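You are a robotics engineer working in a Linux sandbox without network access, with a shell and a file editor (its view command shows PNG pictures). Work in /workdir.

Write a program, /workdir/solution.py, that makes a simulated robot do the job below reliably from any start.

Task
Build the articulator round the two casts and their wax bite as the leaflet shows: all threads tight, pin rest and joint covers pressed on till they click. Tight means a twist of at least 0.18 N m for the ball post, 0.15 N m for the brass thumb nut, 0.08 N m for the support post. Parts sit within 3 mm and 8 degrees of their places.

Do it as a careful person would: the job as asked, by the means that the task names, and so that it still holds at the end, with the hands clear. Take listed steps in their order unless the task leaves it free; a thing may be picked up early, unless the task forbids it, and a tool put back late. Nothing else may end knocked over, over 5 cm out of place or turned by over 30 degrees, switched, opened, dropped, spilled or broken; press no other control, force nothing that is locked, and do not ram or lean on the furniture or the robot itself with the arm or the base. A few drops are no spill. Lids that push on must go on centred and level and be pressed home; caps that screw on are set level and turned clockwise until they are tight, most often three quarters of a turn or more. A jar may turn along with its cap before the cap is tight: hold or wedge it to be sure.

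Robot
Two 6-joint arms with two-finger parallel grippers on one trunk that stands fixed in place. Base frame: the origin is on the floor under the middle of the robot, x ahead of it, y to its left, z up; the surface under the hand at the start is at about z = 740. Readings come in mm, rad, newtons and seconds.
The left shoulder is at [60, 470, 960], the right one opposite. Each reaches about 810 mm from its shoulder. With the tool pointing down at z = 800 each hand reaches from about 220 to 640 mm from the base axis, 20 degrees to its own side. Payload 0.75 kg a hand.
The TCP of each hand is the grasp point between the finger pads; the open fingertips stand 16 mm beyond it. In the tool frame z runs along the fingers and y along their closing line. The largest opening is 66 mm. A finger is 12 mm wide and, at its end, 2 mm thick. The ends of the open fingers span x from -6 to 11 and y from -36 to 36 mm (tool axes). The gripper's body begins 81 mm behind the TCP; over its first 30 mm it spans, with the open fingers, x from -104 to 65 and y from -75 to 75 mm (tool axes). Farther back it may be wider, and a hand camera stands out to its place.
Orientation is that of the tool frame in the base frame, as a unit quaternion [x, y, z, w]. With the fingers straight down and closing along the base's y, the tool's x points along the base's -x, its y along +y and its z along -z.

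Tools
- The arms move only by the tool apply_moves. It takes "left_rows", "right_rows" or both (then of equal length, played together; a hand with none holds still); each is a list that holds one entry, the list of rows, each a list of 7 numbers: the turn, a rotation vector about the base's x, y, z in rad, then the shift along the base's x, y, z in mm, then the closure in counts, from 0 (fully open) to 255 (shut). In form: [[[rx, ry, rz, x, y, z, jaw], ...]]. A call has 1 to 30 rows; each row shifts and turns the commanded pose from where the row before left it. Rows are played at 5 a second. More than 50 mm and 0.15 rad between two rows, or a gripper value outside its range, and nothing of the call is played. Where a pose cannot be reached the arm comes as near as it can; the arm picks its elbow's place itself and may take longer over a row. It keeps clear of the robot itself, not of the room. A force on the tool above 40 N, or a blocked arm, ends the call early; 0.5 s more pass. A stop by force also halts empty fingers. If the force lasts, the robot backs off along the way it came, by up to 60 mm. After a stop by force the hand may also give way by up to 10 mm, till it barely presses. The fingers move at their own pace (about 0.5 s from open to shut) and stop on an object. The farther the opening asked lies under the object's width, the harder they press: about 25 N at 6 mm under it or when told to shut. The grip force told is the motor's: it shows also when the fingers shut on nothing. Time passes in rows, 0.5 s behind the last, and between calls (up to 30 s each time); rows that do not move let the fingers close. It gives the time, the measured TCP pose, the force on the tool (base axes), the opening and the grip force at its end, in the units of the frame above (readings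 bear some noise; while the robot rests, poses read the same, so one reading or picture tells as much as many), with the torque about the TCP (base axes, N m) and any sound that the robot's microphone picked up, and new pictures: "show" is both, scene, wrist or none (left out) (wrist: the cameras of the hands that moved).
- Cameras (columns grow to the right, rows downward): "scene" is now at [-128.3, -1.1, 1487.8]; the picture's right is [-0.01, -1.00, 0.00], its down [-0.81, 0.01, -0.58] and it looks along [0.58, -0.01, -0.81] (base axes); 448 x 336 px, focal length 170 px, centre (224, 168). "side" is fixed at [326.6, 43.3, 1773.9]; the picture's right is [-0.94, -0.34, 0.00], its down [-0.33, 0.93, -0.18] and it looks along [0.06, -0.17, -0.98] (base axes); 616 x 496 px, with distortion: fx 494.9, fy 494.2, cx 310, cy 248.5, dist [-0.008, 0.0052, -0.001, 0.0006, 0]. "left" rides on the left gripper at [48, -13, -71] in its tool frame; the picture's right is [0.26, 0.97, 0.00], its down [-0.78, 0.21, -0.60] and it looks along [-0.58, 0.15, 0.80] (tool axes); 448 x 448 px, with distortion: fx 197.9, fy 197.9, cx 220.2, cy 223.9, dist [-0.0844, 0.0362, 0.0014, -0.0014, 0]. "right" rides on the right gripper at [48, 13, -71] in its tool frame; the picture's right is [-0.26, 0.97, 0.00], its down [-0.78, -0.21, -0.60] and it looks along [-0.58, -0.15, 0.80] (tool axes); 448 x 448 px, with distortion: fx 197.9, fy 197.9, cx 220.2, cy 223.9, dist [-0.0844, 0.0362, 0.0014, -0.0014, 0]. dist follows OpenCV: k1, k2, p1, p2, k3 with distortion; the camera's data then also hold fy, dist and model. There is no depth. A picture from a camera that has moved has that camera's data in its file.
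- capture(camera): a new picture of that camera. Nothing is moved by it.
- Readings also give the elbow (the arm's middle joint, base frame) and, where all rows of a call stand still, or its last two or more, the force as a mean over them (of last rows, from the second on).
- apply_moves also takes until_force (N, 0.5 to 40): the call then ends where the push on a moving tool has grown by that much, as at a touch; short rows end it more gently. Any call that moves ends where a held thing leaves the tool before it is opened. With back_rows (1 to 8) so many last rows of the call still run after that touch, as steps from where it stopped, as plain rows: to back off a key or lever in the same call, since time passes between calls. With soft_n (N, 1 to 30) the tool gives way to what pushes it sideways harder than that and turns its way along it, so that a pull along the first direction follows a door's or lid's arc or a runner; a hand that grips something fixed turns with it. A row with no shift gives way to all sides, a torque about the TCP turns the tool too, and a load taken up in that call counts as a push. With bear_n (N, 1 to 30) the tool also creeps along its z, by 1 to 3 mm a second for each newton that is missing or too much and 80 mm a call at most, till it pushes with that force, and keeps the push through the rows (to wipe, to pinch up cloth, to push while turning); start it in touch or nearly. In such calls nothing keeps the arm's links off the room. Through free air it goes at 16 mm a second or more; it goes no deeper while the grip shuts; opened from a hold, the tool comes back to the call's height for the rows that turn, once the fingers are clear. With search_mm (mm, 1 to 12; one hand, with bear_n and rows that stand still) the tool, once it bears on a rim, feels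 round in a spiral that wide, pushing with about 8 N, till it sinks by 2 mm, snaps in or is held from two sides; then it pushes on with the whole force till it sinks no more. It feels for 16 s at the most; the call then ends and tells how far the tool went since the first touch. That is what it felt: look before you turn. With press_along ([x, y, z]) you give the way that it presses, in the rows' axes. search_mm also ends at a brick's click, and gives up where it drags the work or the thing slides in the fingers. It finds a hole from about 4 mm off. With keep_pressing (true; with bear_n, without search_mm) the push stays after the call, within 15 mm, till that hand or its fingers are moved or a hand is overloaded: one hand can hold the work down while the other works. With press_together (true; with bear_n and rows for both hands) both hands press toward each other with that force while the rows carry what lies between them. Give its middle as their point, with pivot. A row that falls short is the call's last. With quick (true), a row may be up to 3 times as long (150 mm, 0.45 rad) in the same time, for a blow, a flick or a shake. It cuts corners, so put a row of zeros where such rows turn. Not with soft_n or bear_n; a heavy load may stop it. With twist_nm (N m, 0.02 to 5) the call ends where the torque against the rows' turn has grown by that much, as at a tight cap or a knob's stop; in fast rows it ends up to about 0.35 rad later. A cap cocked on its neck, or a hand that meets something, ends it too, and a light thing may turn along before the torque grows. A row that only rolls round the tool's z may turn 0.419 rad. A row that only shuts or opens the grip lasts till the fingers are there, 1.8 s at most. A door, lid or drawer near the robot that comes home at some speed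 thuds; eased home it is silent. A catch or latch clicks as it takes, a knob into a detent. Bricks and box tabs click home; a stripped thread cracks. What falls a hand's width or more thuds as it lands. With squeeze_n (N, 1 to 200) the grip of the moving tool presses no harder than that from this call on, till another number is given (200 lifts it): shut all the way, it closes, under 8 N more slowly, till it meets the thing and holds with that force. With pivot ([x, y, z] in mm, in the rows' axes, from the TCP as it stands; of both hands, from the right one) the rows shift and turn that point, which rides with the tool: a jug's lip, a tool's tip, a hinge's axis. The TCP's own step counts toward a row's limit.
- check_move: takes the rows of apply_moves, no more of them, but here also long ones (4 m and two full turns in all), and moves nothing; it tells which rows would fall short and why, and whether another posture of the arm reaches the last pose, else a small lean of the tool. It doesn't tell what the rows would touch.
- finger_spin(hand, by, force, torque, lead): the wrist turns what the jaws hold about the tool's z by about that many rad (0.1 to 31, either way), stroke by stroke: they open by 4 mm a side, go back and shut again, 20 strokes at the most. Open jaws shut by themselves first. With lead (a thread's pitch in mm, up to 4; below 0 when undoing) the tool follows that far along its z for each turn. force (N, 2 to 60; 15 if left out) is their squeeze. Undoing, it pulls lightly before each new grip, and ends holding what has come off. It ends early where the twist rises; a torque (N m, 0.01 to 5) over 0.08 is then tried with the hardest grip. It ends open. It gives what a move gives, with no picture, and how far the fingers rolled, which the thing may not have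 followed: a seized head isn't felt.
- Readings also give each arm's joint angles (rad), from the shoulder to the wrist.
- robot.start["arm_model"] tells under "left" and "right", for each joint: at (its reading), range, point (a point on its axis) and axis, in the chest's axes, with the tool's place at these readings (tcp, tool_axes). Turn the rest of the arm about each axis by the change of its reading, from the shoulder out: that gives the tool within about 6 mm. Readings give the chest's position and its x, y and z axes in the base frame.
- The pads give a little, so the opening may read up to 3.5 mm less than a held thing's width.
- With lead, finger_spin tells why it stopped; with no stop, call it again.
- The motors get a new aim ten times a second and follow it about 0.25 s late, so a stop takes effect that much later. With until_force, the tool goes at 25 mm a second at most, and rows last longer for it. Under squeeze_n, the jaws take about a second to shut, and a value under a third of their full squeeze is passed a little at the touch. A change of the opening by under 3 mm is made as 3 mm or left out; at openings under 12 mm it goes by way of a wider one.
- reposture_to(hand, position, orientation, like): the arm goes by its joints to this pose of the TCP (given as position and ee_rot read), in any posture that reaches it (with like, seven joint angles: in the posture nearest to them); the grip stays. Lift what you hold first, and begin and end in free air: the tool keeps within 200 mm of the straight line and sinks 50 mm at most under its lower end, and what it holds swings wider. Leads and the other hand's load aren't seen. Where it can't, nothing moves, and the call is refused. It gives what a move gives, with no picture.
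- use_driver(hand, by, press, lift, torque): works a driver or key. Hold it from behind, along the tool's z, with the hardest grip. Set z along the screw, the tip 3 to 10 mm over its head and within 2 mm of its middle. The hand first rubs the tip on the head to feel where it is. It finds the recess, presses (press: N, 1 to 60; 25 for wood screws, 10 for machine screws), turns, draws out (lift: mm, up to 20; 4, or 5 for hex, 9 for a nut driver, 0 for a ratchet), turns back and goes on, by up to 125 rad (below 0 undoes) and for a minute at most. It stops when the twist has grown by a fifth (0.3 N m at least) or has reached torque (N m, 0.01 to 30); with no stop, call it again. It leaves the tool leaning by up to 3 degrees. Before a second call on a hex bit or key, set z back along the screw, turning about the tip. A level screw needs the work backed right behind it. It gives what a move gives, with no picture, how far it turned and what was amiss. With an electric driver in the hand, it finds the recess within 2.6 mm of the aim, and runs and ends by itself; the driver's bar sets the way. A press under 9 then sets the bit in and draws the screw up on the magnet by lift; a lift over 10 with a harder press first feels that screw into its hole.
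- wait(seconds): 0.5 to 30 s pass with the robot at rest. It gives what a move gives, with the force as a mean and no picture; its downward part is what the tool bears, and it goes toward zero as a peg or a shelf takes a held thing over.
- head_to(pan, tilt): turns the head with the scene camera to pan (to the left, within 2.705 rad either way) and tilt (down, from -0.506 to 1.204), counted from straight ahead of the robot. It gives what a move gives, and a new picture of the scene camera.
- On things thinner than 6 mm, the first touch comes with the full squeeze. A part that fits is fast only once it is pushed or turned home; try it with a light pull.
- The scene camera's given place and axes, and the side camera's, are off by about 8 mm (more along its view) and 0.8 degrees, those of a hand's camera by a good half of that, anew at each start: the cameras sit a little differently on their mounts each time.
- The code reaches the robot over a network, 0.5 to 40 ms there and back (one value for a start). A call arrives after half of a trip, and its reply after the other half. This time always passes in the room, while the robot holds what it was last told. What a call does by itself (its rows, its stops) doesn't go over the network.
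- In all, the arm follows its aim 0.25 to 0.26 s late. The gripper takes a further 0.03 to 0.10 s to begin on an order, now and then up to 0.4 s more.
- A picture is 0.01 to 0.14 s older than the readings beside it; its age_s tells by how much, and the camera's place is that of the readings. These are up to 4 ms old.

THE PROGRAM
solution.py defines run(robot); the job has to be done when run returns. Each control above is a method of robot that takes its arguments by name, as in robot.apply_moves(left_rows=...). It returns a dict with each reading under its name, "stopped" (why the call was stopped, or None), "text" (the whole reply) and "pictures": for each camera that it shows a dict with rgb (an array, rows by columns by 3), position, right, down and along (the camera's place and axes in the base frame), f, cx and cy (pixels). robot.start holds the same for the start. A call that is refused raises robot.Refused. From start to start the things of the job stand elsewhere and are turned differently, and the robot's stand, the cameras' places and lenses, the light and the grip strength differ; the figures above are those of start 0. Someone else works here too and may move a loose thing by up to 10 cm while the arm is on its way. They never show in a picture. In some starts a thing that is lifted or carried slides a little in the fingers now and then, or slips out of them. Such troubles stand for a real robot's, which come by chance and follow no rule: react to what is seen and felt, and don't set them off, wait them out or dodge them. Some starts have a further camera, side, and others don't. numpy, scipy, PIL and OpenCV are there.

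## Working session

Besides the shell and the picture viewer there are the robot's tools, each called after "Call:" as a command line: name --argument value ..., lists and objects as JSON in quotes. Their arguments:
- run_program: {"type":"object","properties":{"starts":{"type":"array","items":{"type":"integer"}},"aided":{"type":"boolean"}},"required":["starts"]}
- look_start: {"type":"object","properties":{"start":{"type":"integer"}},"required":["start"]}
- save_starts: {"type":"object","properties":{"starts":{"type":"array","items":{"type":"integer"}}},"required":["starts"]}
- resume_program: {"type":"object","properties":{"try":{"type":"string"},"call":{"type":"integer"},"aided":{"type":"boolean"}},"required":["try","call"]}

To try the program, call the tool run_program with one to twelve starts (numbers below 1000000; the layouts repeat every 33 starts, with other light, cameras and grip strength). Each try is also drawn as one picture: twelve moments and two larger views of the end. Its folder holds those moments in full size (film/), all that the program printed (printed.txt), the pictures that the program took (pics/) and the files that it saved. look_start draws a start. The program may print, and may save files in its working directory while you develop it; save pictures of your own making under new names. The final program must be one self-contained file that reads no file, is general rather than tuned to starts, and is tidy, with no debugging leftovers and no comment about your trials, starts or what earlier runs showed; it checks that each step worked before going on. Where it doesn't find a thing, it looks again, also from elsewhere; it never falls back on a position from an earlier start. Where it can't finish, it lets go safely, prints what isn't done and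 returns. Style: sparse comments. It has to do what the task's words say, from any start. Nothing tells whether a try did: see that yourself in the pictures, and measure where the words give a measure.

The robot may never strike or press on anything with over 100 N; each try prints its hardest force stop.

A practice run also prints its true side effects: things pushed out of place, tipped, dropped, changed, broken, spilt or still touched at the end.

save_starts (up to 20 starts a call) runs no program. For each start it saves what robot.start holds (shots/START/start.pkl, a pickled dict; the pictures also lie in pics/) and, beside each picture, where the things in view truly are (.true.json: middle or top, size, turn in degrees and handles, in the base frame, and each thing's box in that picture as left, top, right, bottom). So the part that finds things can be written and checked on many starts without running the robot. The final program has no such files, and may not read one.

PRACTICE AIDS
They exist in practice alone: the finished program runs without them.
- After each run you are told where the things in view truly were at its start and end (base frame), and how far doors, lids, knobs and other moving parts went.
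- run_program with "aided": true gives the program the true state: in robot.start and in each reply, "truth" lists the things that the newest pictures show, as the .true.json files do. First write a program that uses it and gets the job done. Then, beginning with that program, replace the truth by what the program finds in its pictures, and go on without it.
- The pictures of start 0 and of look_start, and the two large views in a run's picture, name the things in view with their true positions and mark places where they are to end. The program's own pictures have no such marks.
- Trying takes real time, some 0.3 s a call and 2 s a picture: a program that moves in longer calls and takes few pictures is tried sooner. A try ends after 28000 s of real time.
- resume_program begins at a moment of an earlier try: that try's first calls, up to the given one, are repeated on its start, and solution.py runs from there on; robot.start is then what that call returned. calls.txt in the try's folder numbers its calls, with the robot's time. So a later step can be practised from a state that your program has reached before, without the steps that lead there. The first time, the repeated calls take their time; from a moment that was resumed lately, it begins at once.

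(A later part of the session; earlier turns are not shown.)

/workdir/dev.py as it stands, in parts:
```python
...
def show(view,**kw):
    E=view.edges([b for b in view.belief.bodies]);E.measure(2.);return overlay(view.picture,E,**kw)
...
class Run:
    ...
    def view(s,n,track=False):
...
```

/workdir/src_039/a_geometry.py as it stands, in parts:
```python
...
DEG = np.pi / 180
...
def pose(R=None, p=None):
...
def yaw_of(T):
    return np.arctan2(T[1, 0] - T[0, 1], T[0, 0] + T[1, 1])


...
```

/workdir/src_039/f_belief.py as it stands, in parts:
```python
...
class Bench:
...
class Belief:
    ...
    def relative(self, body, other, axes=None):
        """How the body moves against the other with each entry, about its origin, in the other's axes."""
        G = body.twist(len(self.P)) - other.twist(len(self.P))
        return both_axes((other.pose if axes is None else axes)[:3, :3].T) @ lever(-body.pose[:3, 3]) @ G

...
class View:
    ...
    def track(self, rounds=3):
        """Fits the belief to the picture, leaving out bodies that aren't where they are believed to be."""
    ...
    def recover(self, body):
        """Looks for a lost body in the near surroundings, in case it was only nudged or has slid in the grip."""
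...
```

View /workdir/v/a.png

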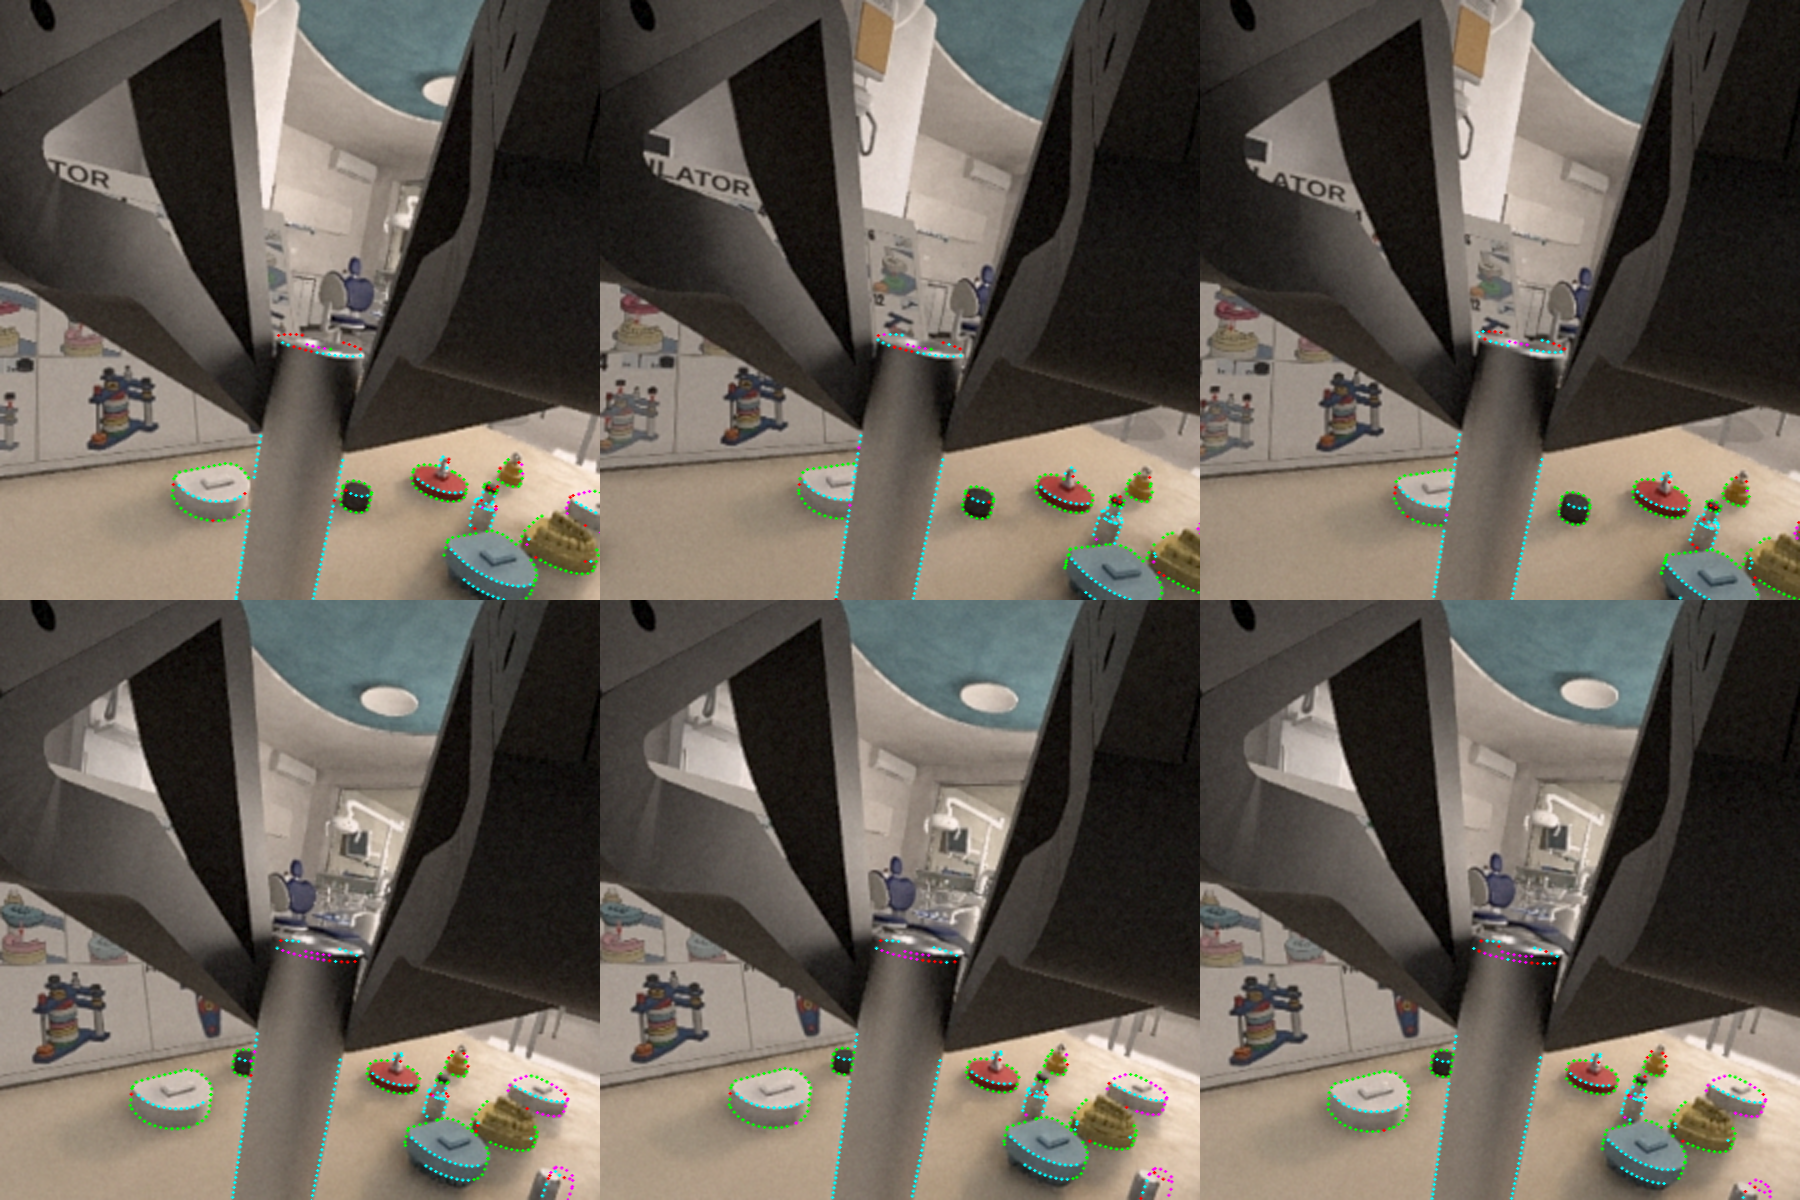

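```bash
cd /workdir; cat dev.py | head -70; cat > t39.py <<'E'
from dev import *
out=[]
for a in sys.argv[1:]:
    s,ns=a.split(':');r=Run(s)
    for n in map(int,ns.split(',')):
        v=r.view(n,True);out.append(show(v,s=2,box=(70,0,370,220)))
        print(n,[(b.kind,None if b.fit is None else round(b.fit,2),round(b.weight),b.lost) for b in v.belief.bodies if b.kind in('base','pillar','rest')])
while len(out)%3 and len(out)>3: out.append(out[0]*0)
cv2.imwrite('v/a.png',np.vstack([np.hstack(out[i:i+3]) for i in range(0,len(out),3)]))
E
python t39.py 039_start105:104,105,109,128,130,139,170,186,215
```

```text
import glob,pickle,json,time,sys,os
from vu import crop,sheet
for _f in sorted(glob.glob('/workdir/src/[a-z]_*.py')): exec(compile(open(_f).read(),_f,'exec'))
np.set_printoptions(precision=2,suppress=True,linewidth=200)
KIND={'articulator base':'base','pillar':'pillar','cross bar':'bar','green mounting plate':'green','plaster block':'plaster','lower cast':'lower','wax bite':'wax','upper cast':'upper','red mounting plate':'red','upper arm':'arm','guide pin':'pin','ball post':'ball','pin rest':'rest'}
def truth_pose(x):
    k=KIND[x['name']];s=SHAPES[k];R=rot(Z*x['yaw']*DEG);m=(s.low+s.high)/2;m[2]=0
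    return k,pose(R,np.r_[x['centre'][:2],x['foot_top_z'][0]]-R@m)
def truths(s):
    t={}
    for c in ('side','scene','left','right'):
        f=f'/workdir/shots/{s%33}/pics/000_{c}.true.json'
        if os.path.exists(f):
            for x in json.load(open(f))['things']:
                if x['name'] in KIND: t[(x['name'],tuple(x['centre']))]=x
    return [truth_pose(x) for x in t.values()]
def replies(d):
    log=pickle.load(open(d+'/log.pkl','rb'));nums=sorted({int(os.path.basename(f)[:3]) for f in glob.glob(d+'/pics/*.png')})
    k=0
    for n,kw,o in log:
        if o['pictures']:
            for h,p in o['pictures'].items(): p['rgb']=cv2.imread(f'{d}/pics/{nums[k]:03d}_{h}.png')[:,:,::-1]
            k+=1
    return log
def overlay(pic,E,s=2,box=(0,0,448,448),g=.8):
    a=crop(pic.rgb.astype(np.uint8),*box,s,g,0)
    for i in range(len(E.owner)):
        p=(E.pixel[i]-box[:2]+.5)*s;ok=E.found[i] and abs(E.offset[i])<1
        col=((0,255,0) if E.known[i] else (255,255,0)) if ok else ((0,0,255) if E.found[i] else (255,0,255))
        cv2.circle(a,tuple((p*16).astype(int)),16 if s>=2 else 8,col,-1,cv2.LINE_AA,4)
    return a[::-1,::-1].copy()
def show(view,**kw):
    E=view.edges([b for b in view.belief.bodies]);E.measure(2.);return overlay(view.picture,E,**kw)
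S7=[0,4,5,7,9,11,14,16,20,23,27,30]

exec(open('/workdir/devtail.py').read().split('class Logged')[0].split('def truth_pose')[0])
_t=open('/workdir/devtail.py').read();exec(_t[_t.index('def freeze'):_t.index('def checkpoint')])
def load_all(f):
    out=[]
    with open(f,'rb') as h:
        while h.peek(1): out.append(pickle.load(h))
    return out[0] if isinstance(out[0],list) else out
class Run:
    def __init__(s,run):
        s.d=d=sorted(glob.glob(f'/workdir/runs/{run}*'))[0] if not os.path.isdir(f'/workdir/runs/{run}') else f'/workdir/runs/{run}'
        s.L=load_all(d+'/looks.pkl');s.log=pickle.load(open(d+'/log.pkl','rb'))
        fs=sorted(glob.glob(d+'/pics/*.png'),key=lambda f:(int(os.path.basename(f).split('_')[0]),f));s.first=min(l[0] for l in s.L);n0=s.L[-1][0]
        pics=[(i,h) for i,(n,kw,o) in enumerate(s.log) if i for h in sorted(o['pictures'])]
        s.file=dict(zip(pics,fs[-len(pics):]));s.off=s.L[-1][0]-max(i for i,h in pics)
        if s.L[0][0]==0: s.off=0;s.file[0,'right']=d+'/pics/000_right.png'
    def view(s,n,track=False):
        n_,side,st,pd=[l for l in s.L if l[0]==n][-1]
        class R: start=s.log[0][2]
        R.start={**R.start};j=Job(R);st=dict(st);st['P']=st['P'].astype(float);thaw(j,st)
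        rgb=cv2.imread(s.file[n-s.off,side])[:,:,::-1]
        pic=Picture(dict(rgb=rgb,f=pd['focal'][0],fy=pd['focal'][1],cx=pd['centre'][0],cy=pd['centre'][1],dist=pd['dist']))
        v=View(j.belief,j.arms[side],pic);v.job=j
        if track:v.track()
        return v
    def truth(s,n,kind):
        return [x for x in s.log[n-s.off][2].get('truth',[]) if KIND.get(x['name'],x['name'])==kind]
np.set_printoptions(precision=2,suppress=True,linewidth=200)
def commands(r,side='right'):
    T=None;out={}
    for i,(n,kw,o) in enumerate(r.log):
        if n=='reposture_to' and kw['hand']==side: T=pose(Rotation.from_quat(kw['orientation']).as_matrix(),kw['position'])
        elif n=='apply_moves' and side+'_rows' in kw and T is not None:
            for row in kw[side+'_rows'][0]: T=moved(T,np.r_[row[3:6],row[:3]])
        if o.get('stopped') or n=='finger_spin': T=None
        for l in r.L:
104 [('rest', None, 71, False), ('base', np.float64(0.23), 108, np.True_), ('pillar', np.float64(0.75), 34, np.False_), ('pillar', None, 38, np.False_)]
105 [('rest', None, 71, False), ('base', np.float64(0.63), 101, np.False_), ('pillar', np.float64(0.76), 36, np.False_), ('pillar', None, 38, np.False_)]
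109 [('rest', None, 71, False), ('base', np.float64(0.37), 36, np.True_), ('pillar', np.float64(0.8), 33, np.False_), ('pillar', None, 38, np.False_)]
128 [('rest', None, 71, False), ('base', np.float64(0.5), 113, np.False_), ('pillar', np.float64(0.72), 40, np.False_), ('pillar', None, 41, np.False_)]
130 [('rest', None, 71, False), ('base', np.float64(0.51), 113, np.False_), ('pillar', np.float64(0.76), 39, np.False_), ('pillar', None, 41, np.False_)]
139 [('rest', None, 71, False), ('base', np.float64(0.53), 107, np.False_), ('pillar', np.float64(0.74), 40, np.False_), ('pillar', None, 41, np.False_)]
170 [('rest', None, 71, False), ('base', np.float64(0.51), 106, np.False_), ('pillar', np.float64(0.77), 38, np.False_), ('pillar', None, 41, np.False_)]
186 [('rest', None, 71, False), ('base', np.float64(0.51), 91, np.False_), ('pillar', np.float64(0.92), 32, np.False_), ('pillar', None, 41, np.False_)]
215 [('rest', None, 71, False), ('base', np.float64(0.56), 103, np.False_), ('pillar', np.float64(0.48), 55, np.False_), ('pillar', None, 19, np.False_)]
```

View /workdir/v/a.png

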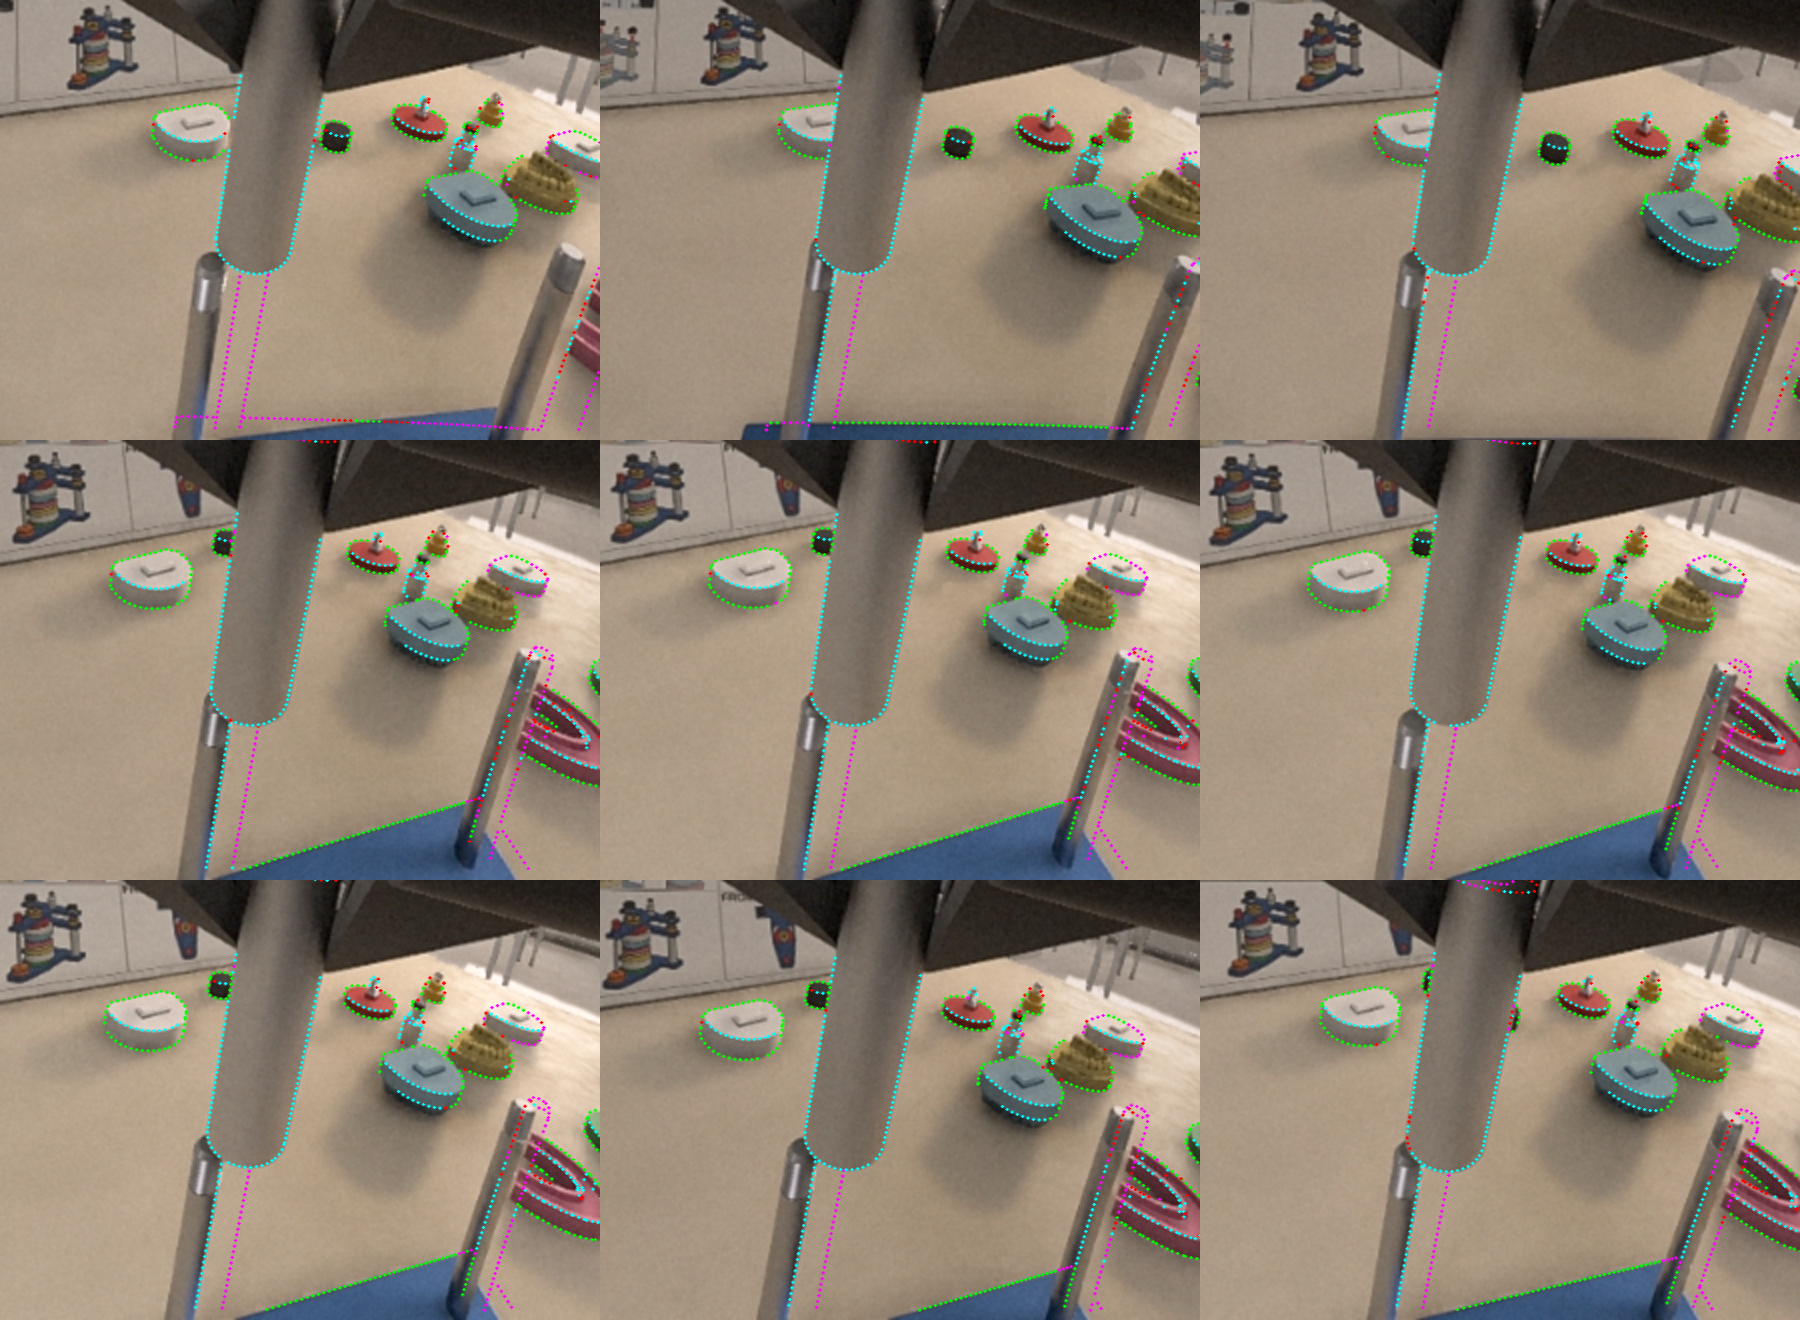

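```bash
cd /workdir; cat > t40.py <<'E'
from dev import *
for a in sys.argv[1:]:
    s,ns=a.split(':');r=Run(s);lo,hi=map(int,ns.split('-'))
    print(s)
    for l in r.L:
        n=l[0]
        if lo<=n<=hi:
            try: v=r.view(n,False)
            except Exception as e: print(n,'x',e);continue
            b=v.job.base;T0=b.pose.copy();sd=np.sqrt(np.diag((H:=v.belief.relative(b,v.arm,Bench.pose))@v.belief.P@H.T))*[1,1,1,57,57,57]
            v.track();f0=b.fit
            if b.lost and b.fit is not None: v.recover(b)
            if b.fit is not None: print(' ',n,v.arm.side,T0[:2,3].round(1),round(yaw_of(T0)/DEG,1),'sd',sd.round(1),'fit',round(f0,2),round(b.fit,2),round(b.weight),b.lost,b.pose[:2,3].round(1),round(yaw_of(b.pose)/DEG,1))
E
python t40.py 039_start105:84-109 039_start104:95-112 039_start108:75-92 039_start114:90-105 039_start129:80-97; grep -i "base" runs/039_start105/printed.txt | head
```

```text
039_start105
  84 right [ 482.8 -137.7] -95.5 sd [0.8 0.8 0.8 0.2 0.2 0.2] fit 0.93 0.93 224 False [ 482.8 -137.7] -95.5
  85 right [ 482.8 -137.7] -95.5 sd [0.3 0.4 0.4 0.1 0.1 0.1] fit 0.88 0.88 210 False [ 482.8 -137.7] -95.5
  86 right [ 482.8 -137.7] -95.5 sd [0.3 0.3 0.3 0.1 0.1 0.1] fit 0.87 0.87 210 False [ 482.8 -137.7] -95.5
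  87 right [ 482.8 -137.7] -95.5 sd [0.2 0.2 0.2 0.1 0.1 0.1] fit 0.9 0.9 170 False [ 482.8 -137.7] -95.5
  89 right [ 370.6 -123.4] -125.2 sd [1.  1.  0.5 0.5 0.5 1.5] fit 0.26 0.26 146 False [ 372.7 -123.7] -126.7
  91 right [ 372.6 -123.7] -126.7 sd [0.9 1.  0.6 0.2 0.2 1.6] fit 0.37 0.37 206 False [ 373.1 -123.4] -127.1
  103 left [ 373.1 -123.3] -127.1 sd [2.  1.7 1.4 0.3 0.3 0.9] fit 0.06 0.2 38 True [ 373.6 -123.3] -127.1
  104 left [ 373.6 -123.3] -127.1 sd [0.8 0.9 0.4 0.1 0.1 0.9] fit 0.23 0.69 95 False [ 372.4 -124.7] -121.4
  105 left [ 372.4 -124.7] -121.4 sd [0.6 0.7 0.5 0.2 0.2 0.2] fit 0.63 0.63 101 False [ 372.5 -124.7] -121.4
  109 left [ 372.5 -124.7] -121.4 sd [0.7 0.7 0.5 0.2 0.2 0.4] fit 0.37 0.27 35 True [ 372.5 -124.7] -121.4
039_start104
  96 right [ 378.9 -115.7] -131.8 sd [1.  1.  0.6 0.2 0.2 1.7] fit 0.41 0.41 208 False [ 378.9 -116.4] -131.4
  107 left [ 379.3 -116.8] -131.4 sd [2.2 1.7 1.4 0.3 0.3 0.9] fit 0.23 0.24 53 True [ 379.7 -117. ] -131.4
  108 left [ 379.7 -117. ] -131.4 sd [0.8 0.9 0.5 0.1 0.1 0.9] fit 0.18 0.54 117 True [ 379.7 -117. ] -131.4
  109 left [ 379.7 -117. ] -131.4 sd [0.8 0.9 0.4 0.1 0.1 0.9] fit 0.19 0.52 111 True [ 379.8 -117. ] -131.4
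039_start108
  86 left [ 380.  -154.1] -106.9 sd [2.2 1.8 1.4 0.3 0.3 0.9] fit 0.09 0.42 153 True [ 380.3 -153.9] -106.9
  87 left [ 380.3 -153.9] -106.9 sd [0.6 1.1 0.5 0.2 0.1 0.9] fit 0.09 0.4 161 True [ 380.3 -153.9] -106.9
  88 left [ 380.3 -153.9] -106.9 sd [0.5 1.1 0.4 0.1 0.1 0.9] fit 0.08 0.4 161 True [ 380.3 -153.8] -106.9
039_start114
  90 right [ 368.7 -117. ] -126.1 sd [0.9 1.  0.7 0.2 0.2 1.6] fit 0.45 0.45 219 False [ 369.1 -116.9] -126.2
  101 left [ 369.4 -117.3] -126.2 sd [2.1 1.7 1.4 0.3 0.3 0.9] fit 0.18 0.4 153 True [ 369.6 -117.4] -126.3
  102 left [ 369.6 -117.4] -126.3 sd [0.8 1.  0.5 0.1 0.1 0.9] fit 0.14 0.41 154 True [ 369.6 -117.4] -126.3
  103 left [ 369.6 -117.4] -126.3 sd [0.8 1.  0.4 0.1 0.1 0.9] fit 0.15 0.4 148 True [ 369.6 -117.4] -126.3
039_start129
  80 right [ 383.8 -113.1] -122.9 sd [0.9 1.  0.6 0.2 0.2 1.6] fit 0.43 0.43 208 False [ 383.9 -112.4] -123.1
  92 left [ 384.  -112.3] -123.2 sd [2.  1.8 1.3 0.3 0.3 0.9] fit 0.23 0.16 80 True [ 384.1 -112.2] -123.2
  93 left [ 384.1 -112.2] -123.2 sd [0.9 1.1 0.6 0.2 0.2 0.9] fit 0.27 0.3 46 True [ 384.1 -112.2] -123.2
  94 left [ 384.1 -112.2] -123.2 sd [0.8 1.  0.5 0.1 0.1 0.9] fit 0.17 0.3 50 True [ 384.1 -112.2] -123.2
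```

```bash
cd /workdir; cat src/c_parts.py | sed -n 1,101p | grep -n -i "holder" ; ls runs/039_start105/film; tail -32 runs/039_start105/printed.txt | cut -c1-200 | head -5
```

```text
80:HOLDERS = {'pillar': Shape(Solid('steel', rectangle(54, 40), 0, 6), turned('steel', [(4, 6), (4, 26)])),
00_0s.png
01_40s.png
02_78s.png
03_104s.png
04_154s.png
05_216s.png
06_314s.png
07_437s.png
08_611s.png
09_716s.png
10_843s.png
11_960s.png
['the pillar was not found again at step 1'] 393 calls 95 cpu
```

View /workdir/runs/039_start105/film.png

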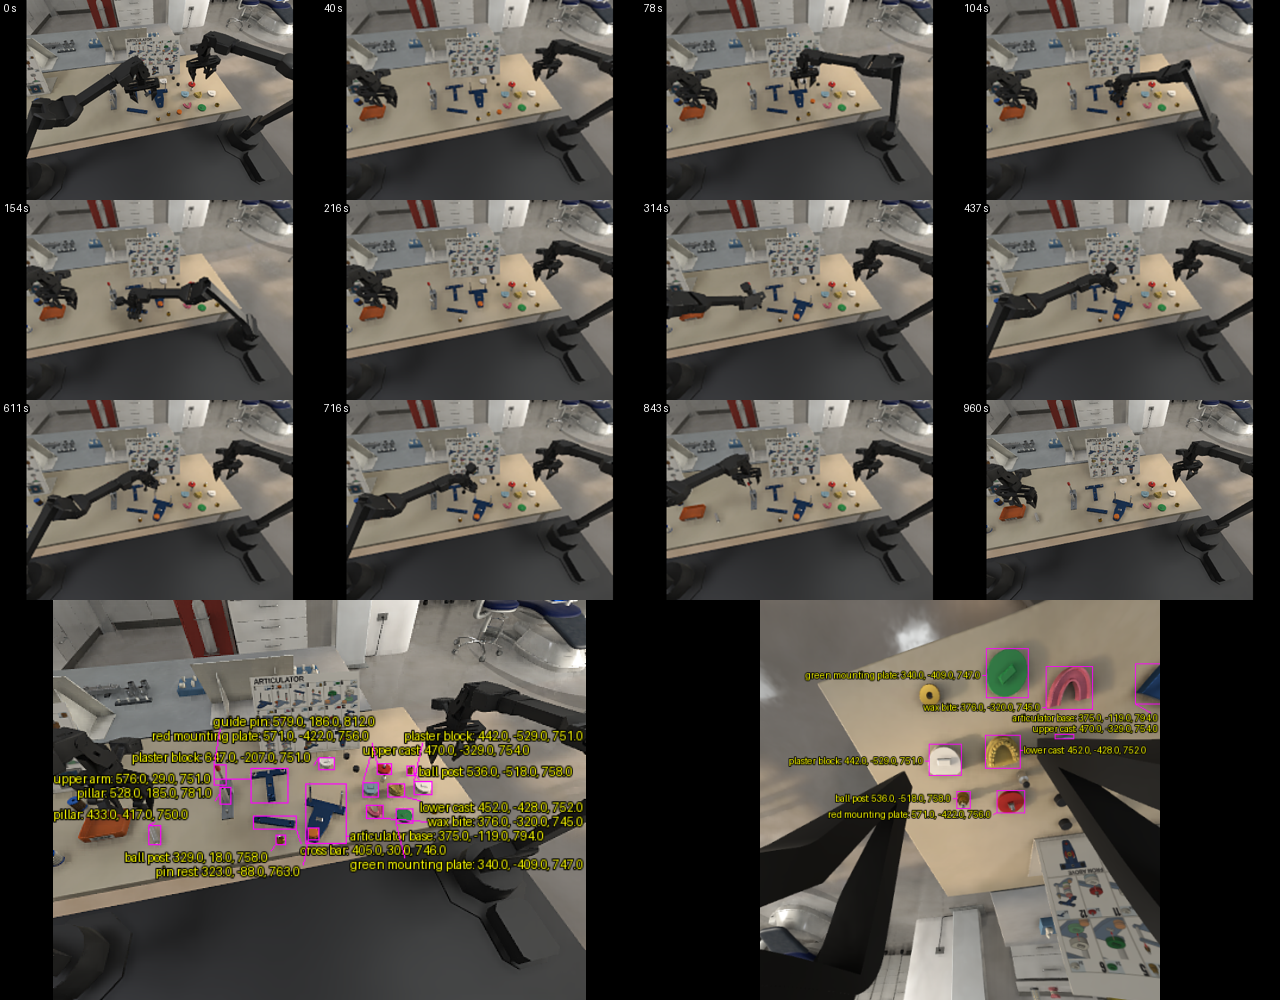

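```bash
cd /workdir; sed -n 78,86p src/c_parts.py; grep -n "'pillar'\|'pin'" src/c_parts.py | head; sed -n 270,304p src/k_job.py; cat ed.py; python t39.py 039_start105:89,91,103 039_start108:86,87 039_start104:108 >/dev/null; python t29.py 039_start105:89,91,103 039_start108:87 039_start104:96 039_start129:80; grep -n "tow\|locate" runs/039_start108/dev.txt | head -3;  python t40.py 039_start108:60-76
```

```text
SCREWED, CAPS, CASTS = ('ball', 'support', 'nut'), ('rest', 'cover'), ('plaster', 'lower', 'upper')
ROUND = (*SCREWED, *CAPS, 'pillar', 'pin')
HOLDERS = {'pillar': Shape(Solid('steel', rectangle(54, 40), 0, 6), turned('steel', [(4, 6), (4, 26)])),
           'pin': Shape(Solid('steel', rectangle(44, 44), 0, 46))}
SHAPES = {
    'base': base_shape(),
    'rest': Shape(turned('orange', [(17, 0), (17, 16.2)]), fillet=0.75),
    'pillar': Shape(turned('steel', [(10, 0), (10, 70)]), hole(4.4, 70)),
    'bar': Shape(Solid('blue', rectangle(140, 23.8), 0, 12), hole(4.7, 12, -ROD_X), hole(4.7, 12, ROD_X)),
79:ROUND = (*SCREWED, *CAPS, 'pillar', 'pin')
80:HOLDERS = {'pillar': Shape(Solid('steel', rectangle(54, 40), 0, 6), turned('steel', [(4, 6), (4, 26)])),
81:           'pin': Shape(Solid('steel', rectangle(44, 44), 0, 46))}
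85:    'pillar': Shape(turned('steel', [(10, 0), (10, 70)]), hole(4.4, 70)),
99:    'pin': Shape(turned('steel', [(1, 0), (4, 15), (4, 110.8)]), turned('red', [(8, 110.8), (8, 131)]), fillet=0.3),
            self.steer(arm, step, aim, ledge + 9 if ledge == step.entry else ledge + 4, pace=5, last=2, free=False)
            if step.kind in BOSSES:
                self.belief.loosen(body, spread(spin=1.5))
                self.look(arm).spin(body, 0.3)
        if step.kind == 'red':
            body.local, body.home = body.local @ turn(Z, np.pi / 2), body.home @ turn(Z, np.pi / 2)
        raise Trouble(f'the {step.kind} would not go on')

    def watch(self, worker, goal, height):
        """Brings the idle hand's camera beside a hole at that height over a goal, clear of the other hand's way down."""
        arm = next(arm for arm in self.arms.values() if arm is not worker)
        hand = [carry(self.tool_for(worker.held, goal, lift), HAND_CLOUD) for lift in range(0, height + 40, 15)]
        points, mouth = np.vstack([Planner(self.belief, None).points, *hand]), carry(goal, Z * height)
        outward = unit((mouth - SHOULDER[arm.side]) * (1, 1, 0))
        arm.jaw = 0
        for distance, lean in product(range(60, 260, 10), (30, 20, 10)):
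            T = pose(downward(np.arctan2(outward[1], outward[0]), lean * DEG), mouth - distance * outward)
            if (q := arm.joints_at(T)) is not None and (q > JOINT_MIN + 0.1).all() and self.room(arm, T, points) > 22:
                self.travel(arm, T, look=False)
                return [arm]
        return []

    def feed(self, arm, step, spin):
        """Lets the pin in by short steps, watched from two sides, for the upper arm tips under a light push."""
        body, guide = arm.held, self.last_seated(step.on)
        self.travel(arm, self.tool_for(body, self.goal(step, spin), step.entry + 26))
        watchers = self.watch(arm, self.goal(step, spin), step.entry)
        for _ in range(6):
            self.belief.swing(body, 2)
            self.belief.swing(body, 1, np.cross(Y, body.local[:3, 2]))
            aim = step.entry + 19
            while aim > step.entry - 24:
                self.belief.loosen(guide, spread(0.3, 0.2, 0.6, 0.3) * (aim < step.entry + 4))
                aside, height = self.steer(arm, step, spin, aim, [*watchers, arm], pace=2, free=aim > step.entry)
                self.note('guide', None, guide)
def sub(f,a,b):
    f='/workdir/src/'+f if '/' not in f and f[1]=='_' else f
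    s=open(f).read();assert a in s,(f,a[:60]);open(f,'w').write(s.replace(a,b))
def span(f,a,b,new):
    f='/workdir/src/'+f if '/' not in f and f[1]=='_' else f
    s=open(f).read();i=s.index(a);j=len(s) if b is None else s.index(b,i);open(f,'w').write(s[:i]+new+s[j:])
31:#72 193s tow base fit 0.41 W[ 375.4 -154.   738.3] y-106.1 t0.5 r w31.9 lean1 F[-5. -8. -0.]
263:#490 1227s tow arm fit 0.8 W[386.  -13.6 740.8] y-63.6 t0.1 l w18.9 lean10 F[-6. 13.  0.]
039_start108
  61 left [ 512.8 -147.2] -76.5 sd [1.8 1.5 1.6 0.3 0.3 0.3] fit 0.94 0.94 78 False [ 512.7 -147.4] -76.5
  65 right [ 512.7 -147.4] -76.5 sd [0.8 0.8 0.8 0.2 0.2 0.2] fit 0.88 0.88 272 False [ 512.7 -147.4] -76.5
  66 right [ 512.7 -147.4] -76.5 sd [0.4 0.4 0.4 0.1 0.1 0.1] fit 0.85 0.85 289 False [ 512.7 -147.4] -76.4
  67 right [ 512.7 -147.4] -76.4 sd [0.3 0.3 0.3 0.1 0.1 0.1] fit 0.85 0.85 282 False [ 512.7 -147.4] -76.4
  68 right [ 512.7 -147.4] -76.4 sd [0.2 0.2 0.2 0.1 0.1 0.1] fit 0.85 0.85 276 False [ 512.7 -147.4] -76.4
  69 right [ 512.7 -147.4] -76.4 sd [0.2 0.2 0.2 0.1 0.1 0.1] fit 0.83 0.83 277 False [ 512.8 -147.4] -76.4
  70 right [ 512.8 -147.4] -76.4 sd [0.2 0.1 0.2 0.1 0.1 0.1] fit 0.81 0.81 218 False [ 512.8 -147.4] -76.4
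  72 right [ 375.5 -154. ] -106.1 sd [1.  1.  0.5 0.5 0.5 1.5] fit 0.31 0.41 203 True [ 375.4 -154. ] -106.1
  74 right [ 375.3 -153.9] -106.1 sd [1.3 1.3 0.6 0.2 0.2 2.1] fit 0.36 0.36 261 False [ 379.7 -154.1] -106.9
```

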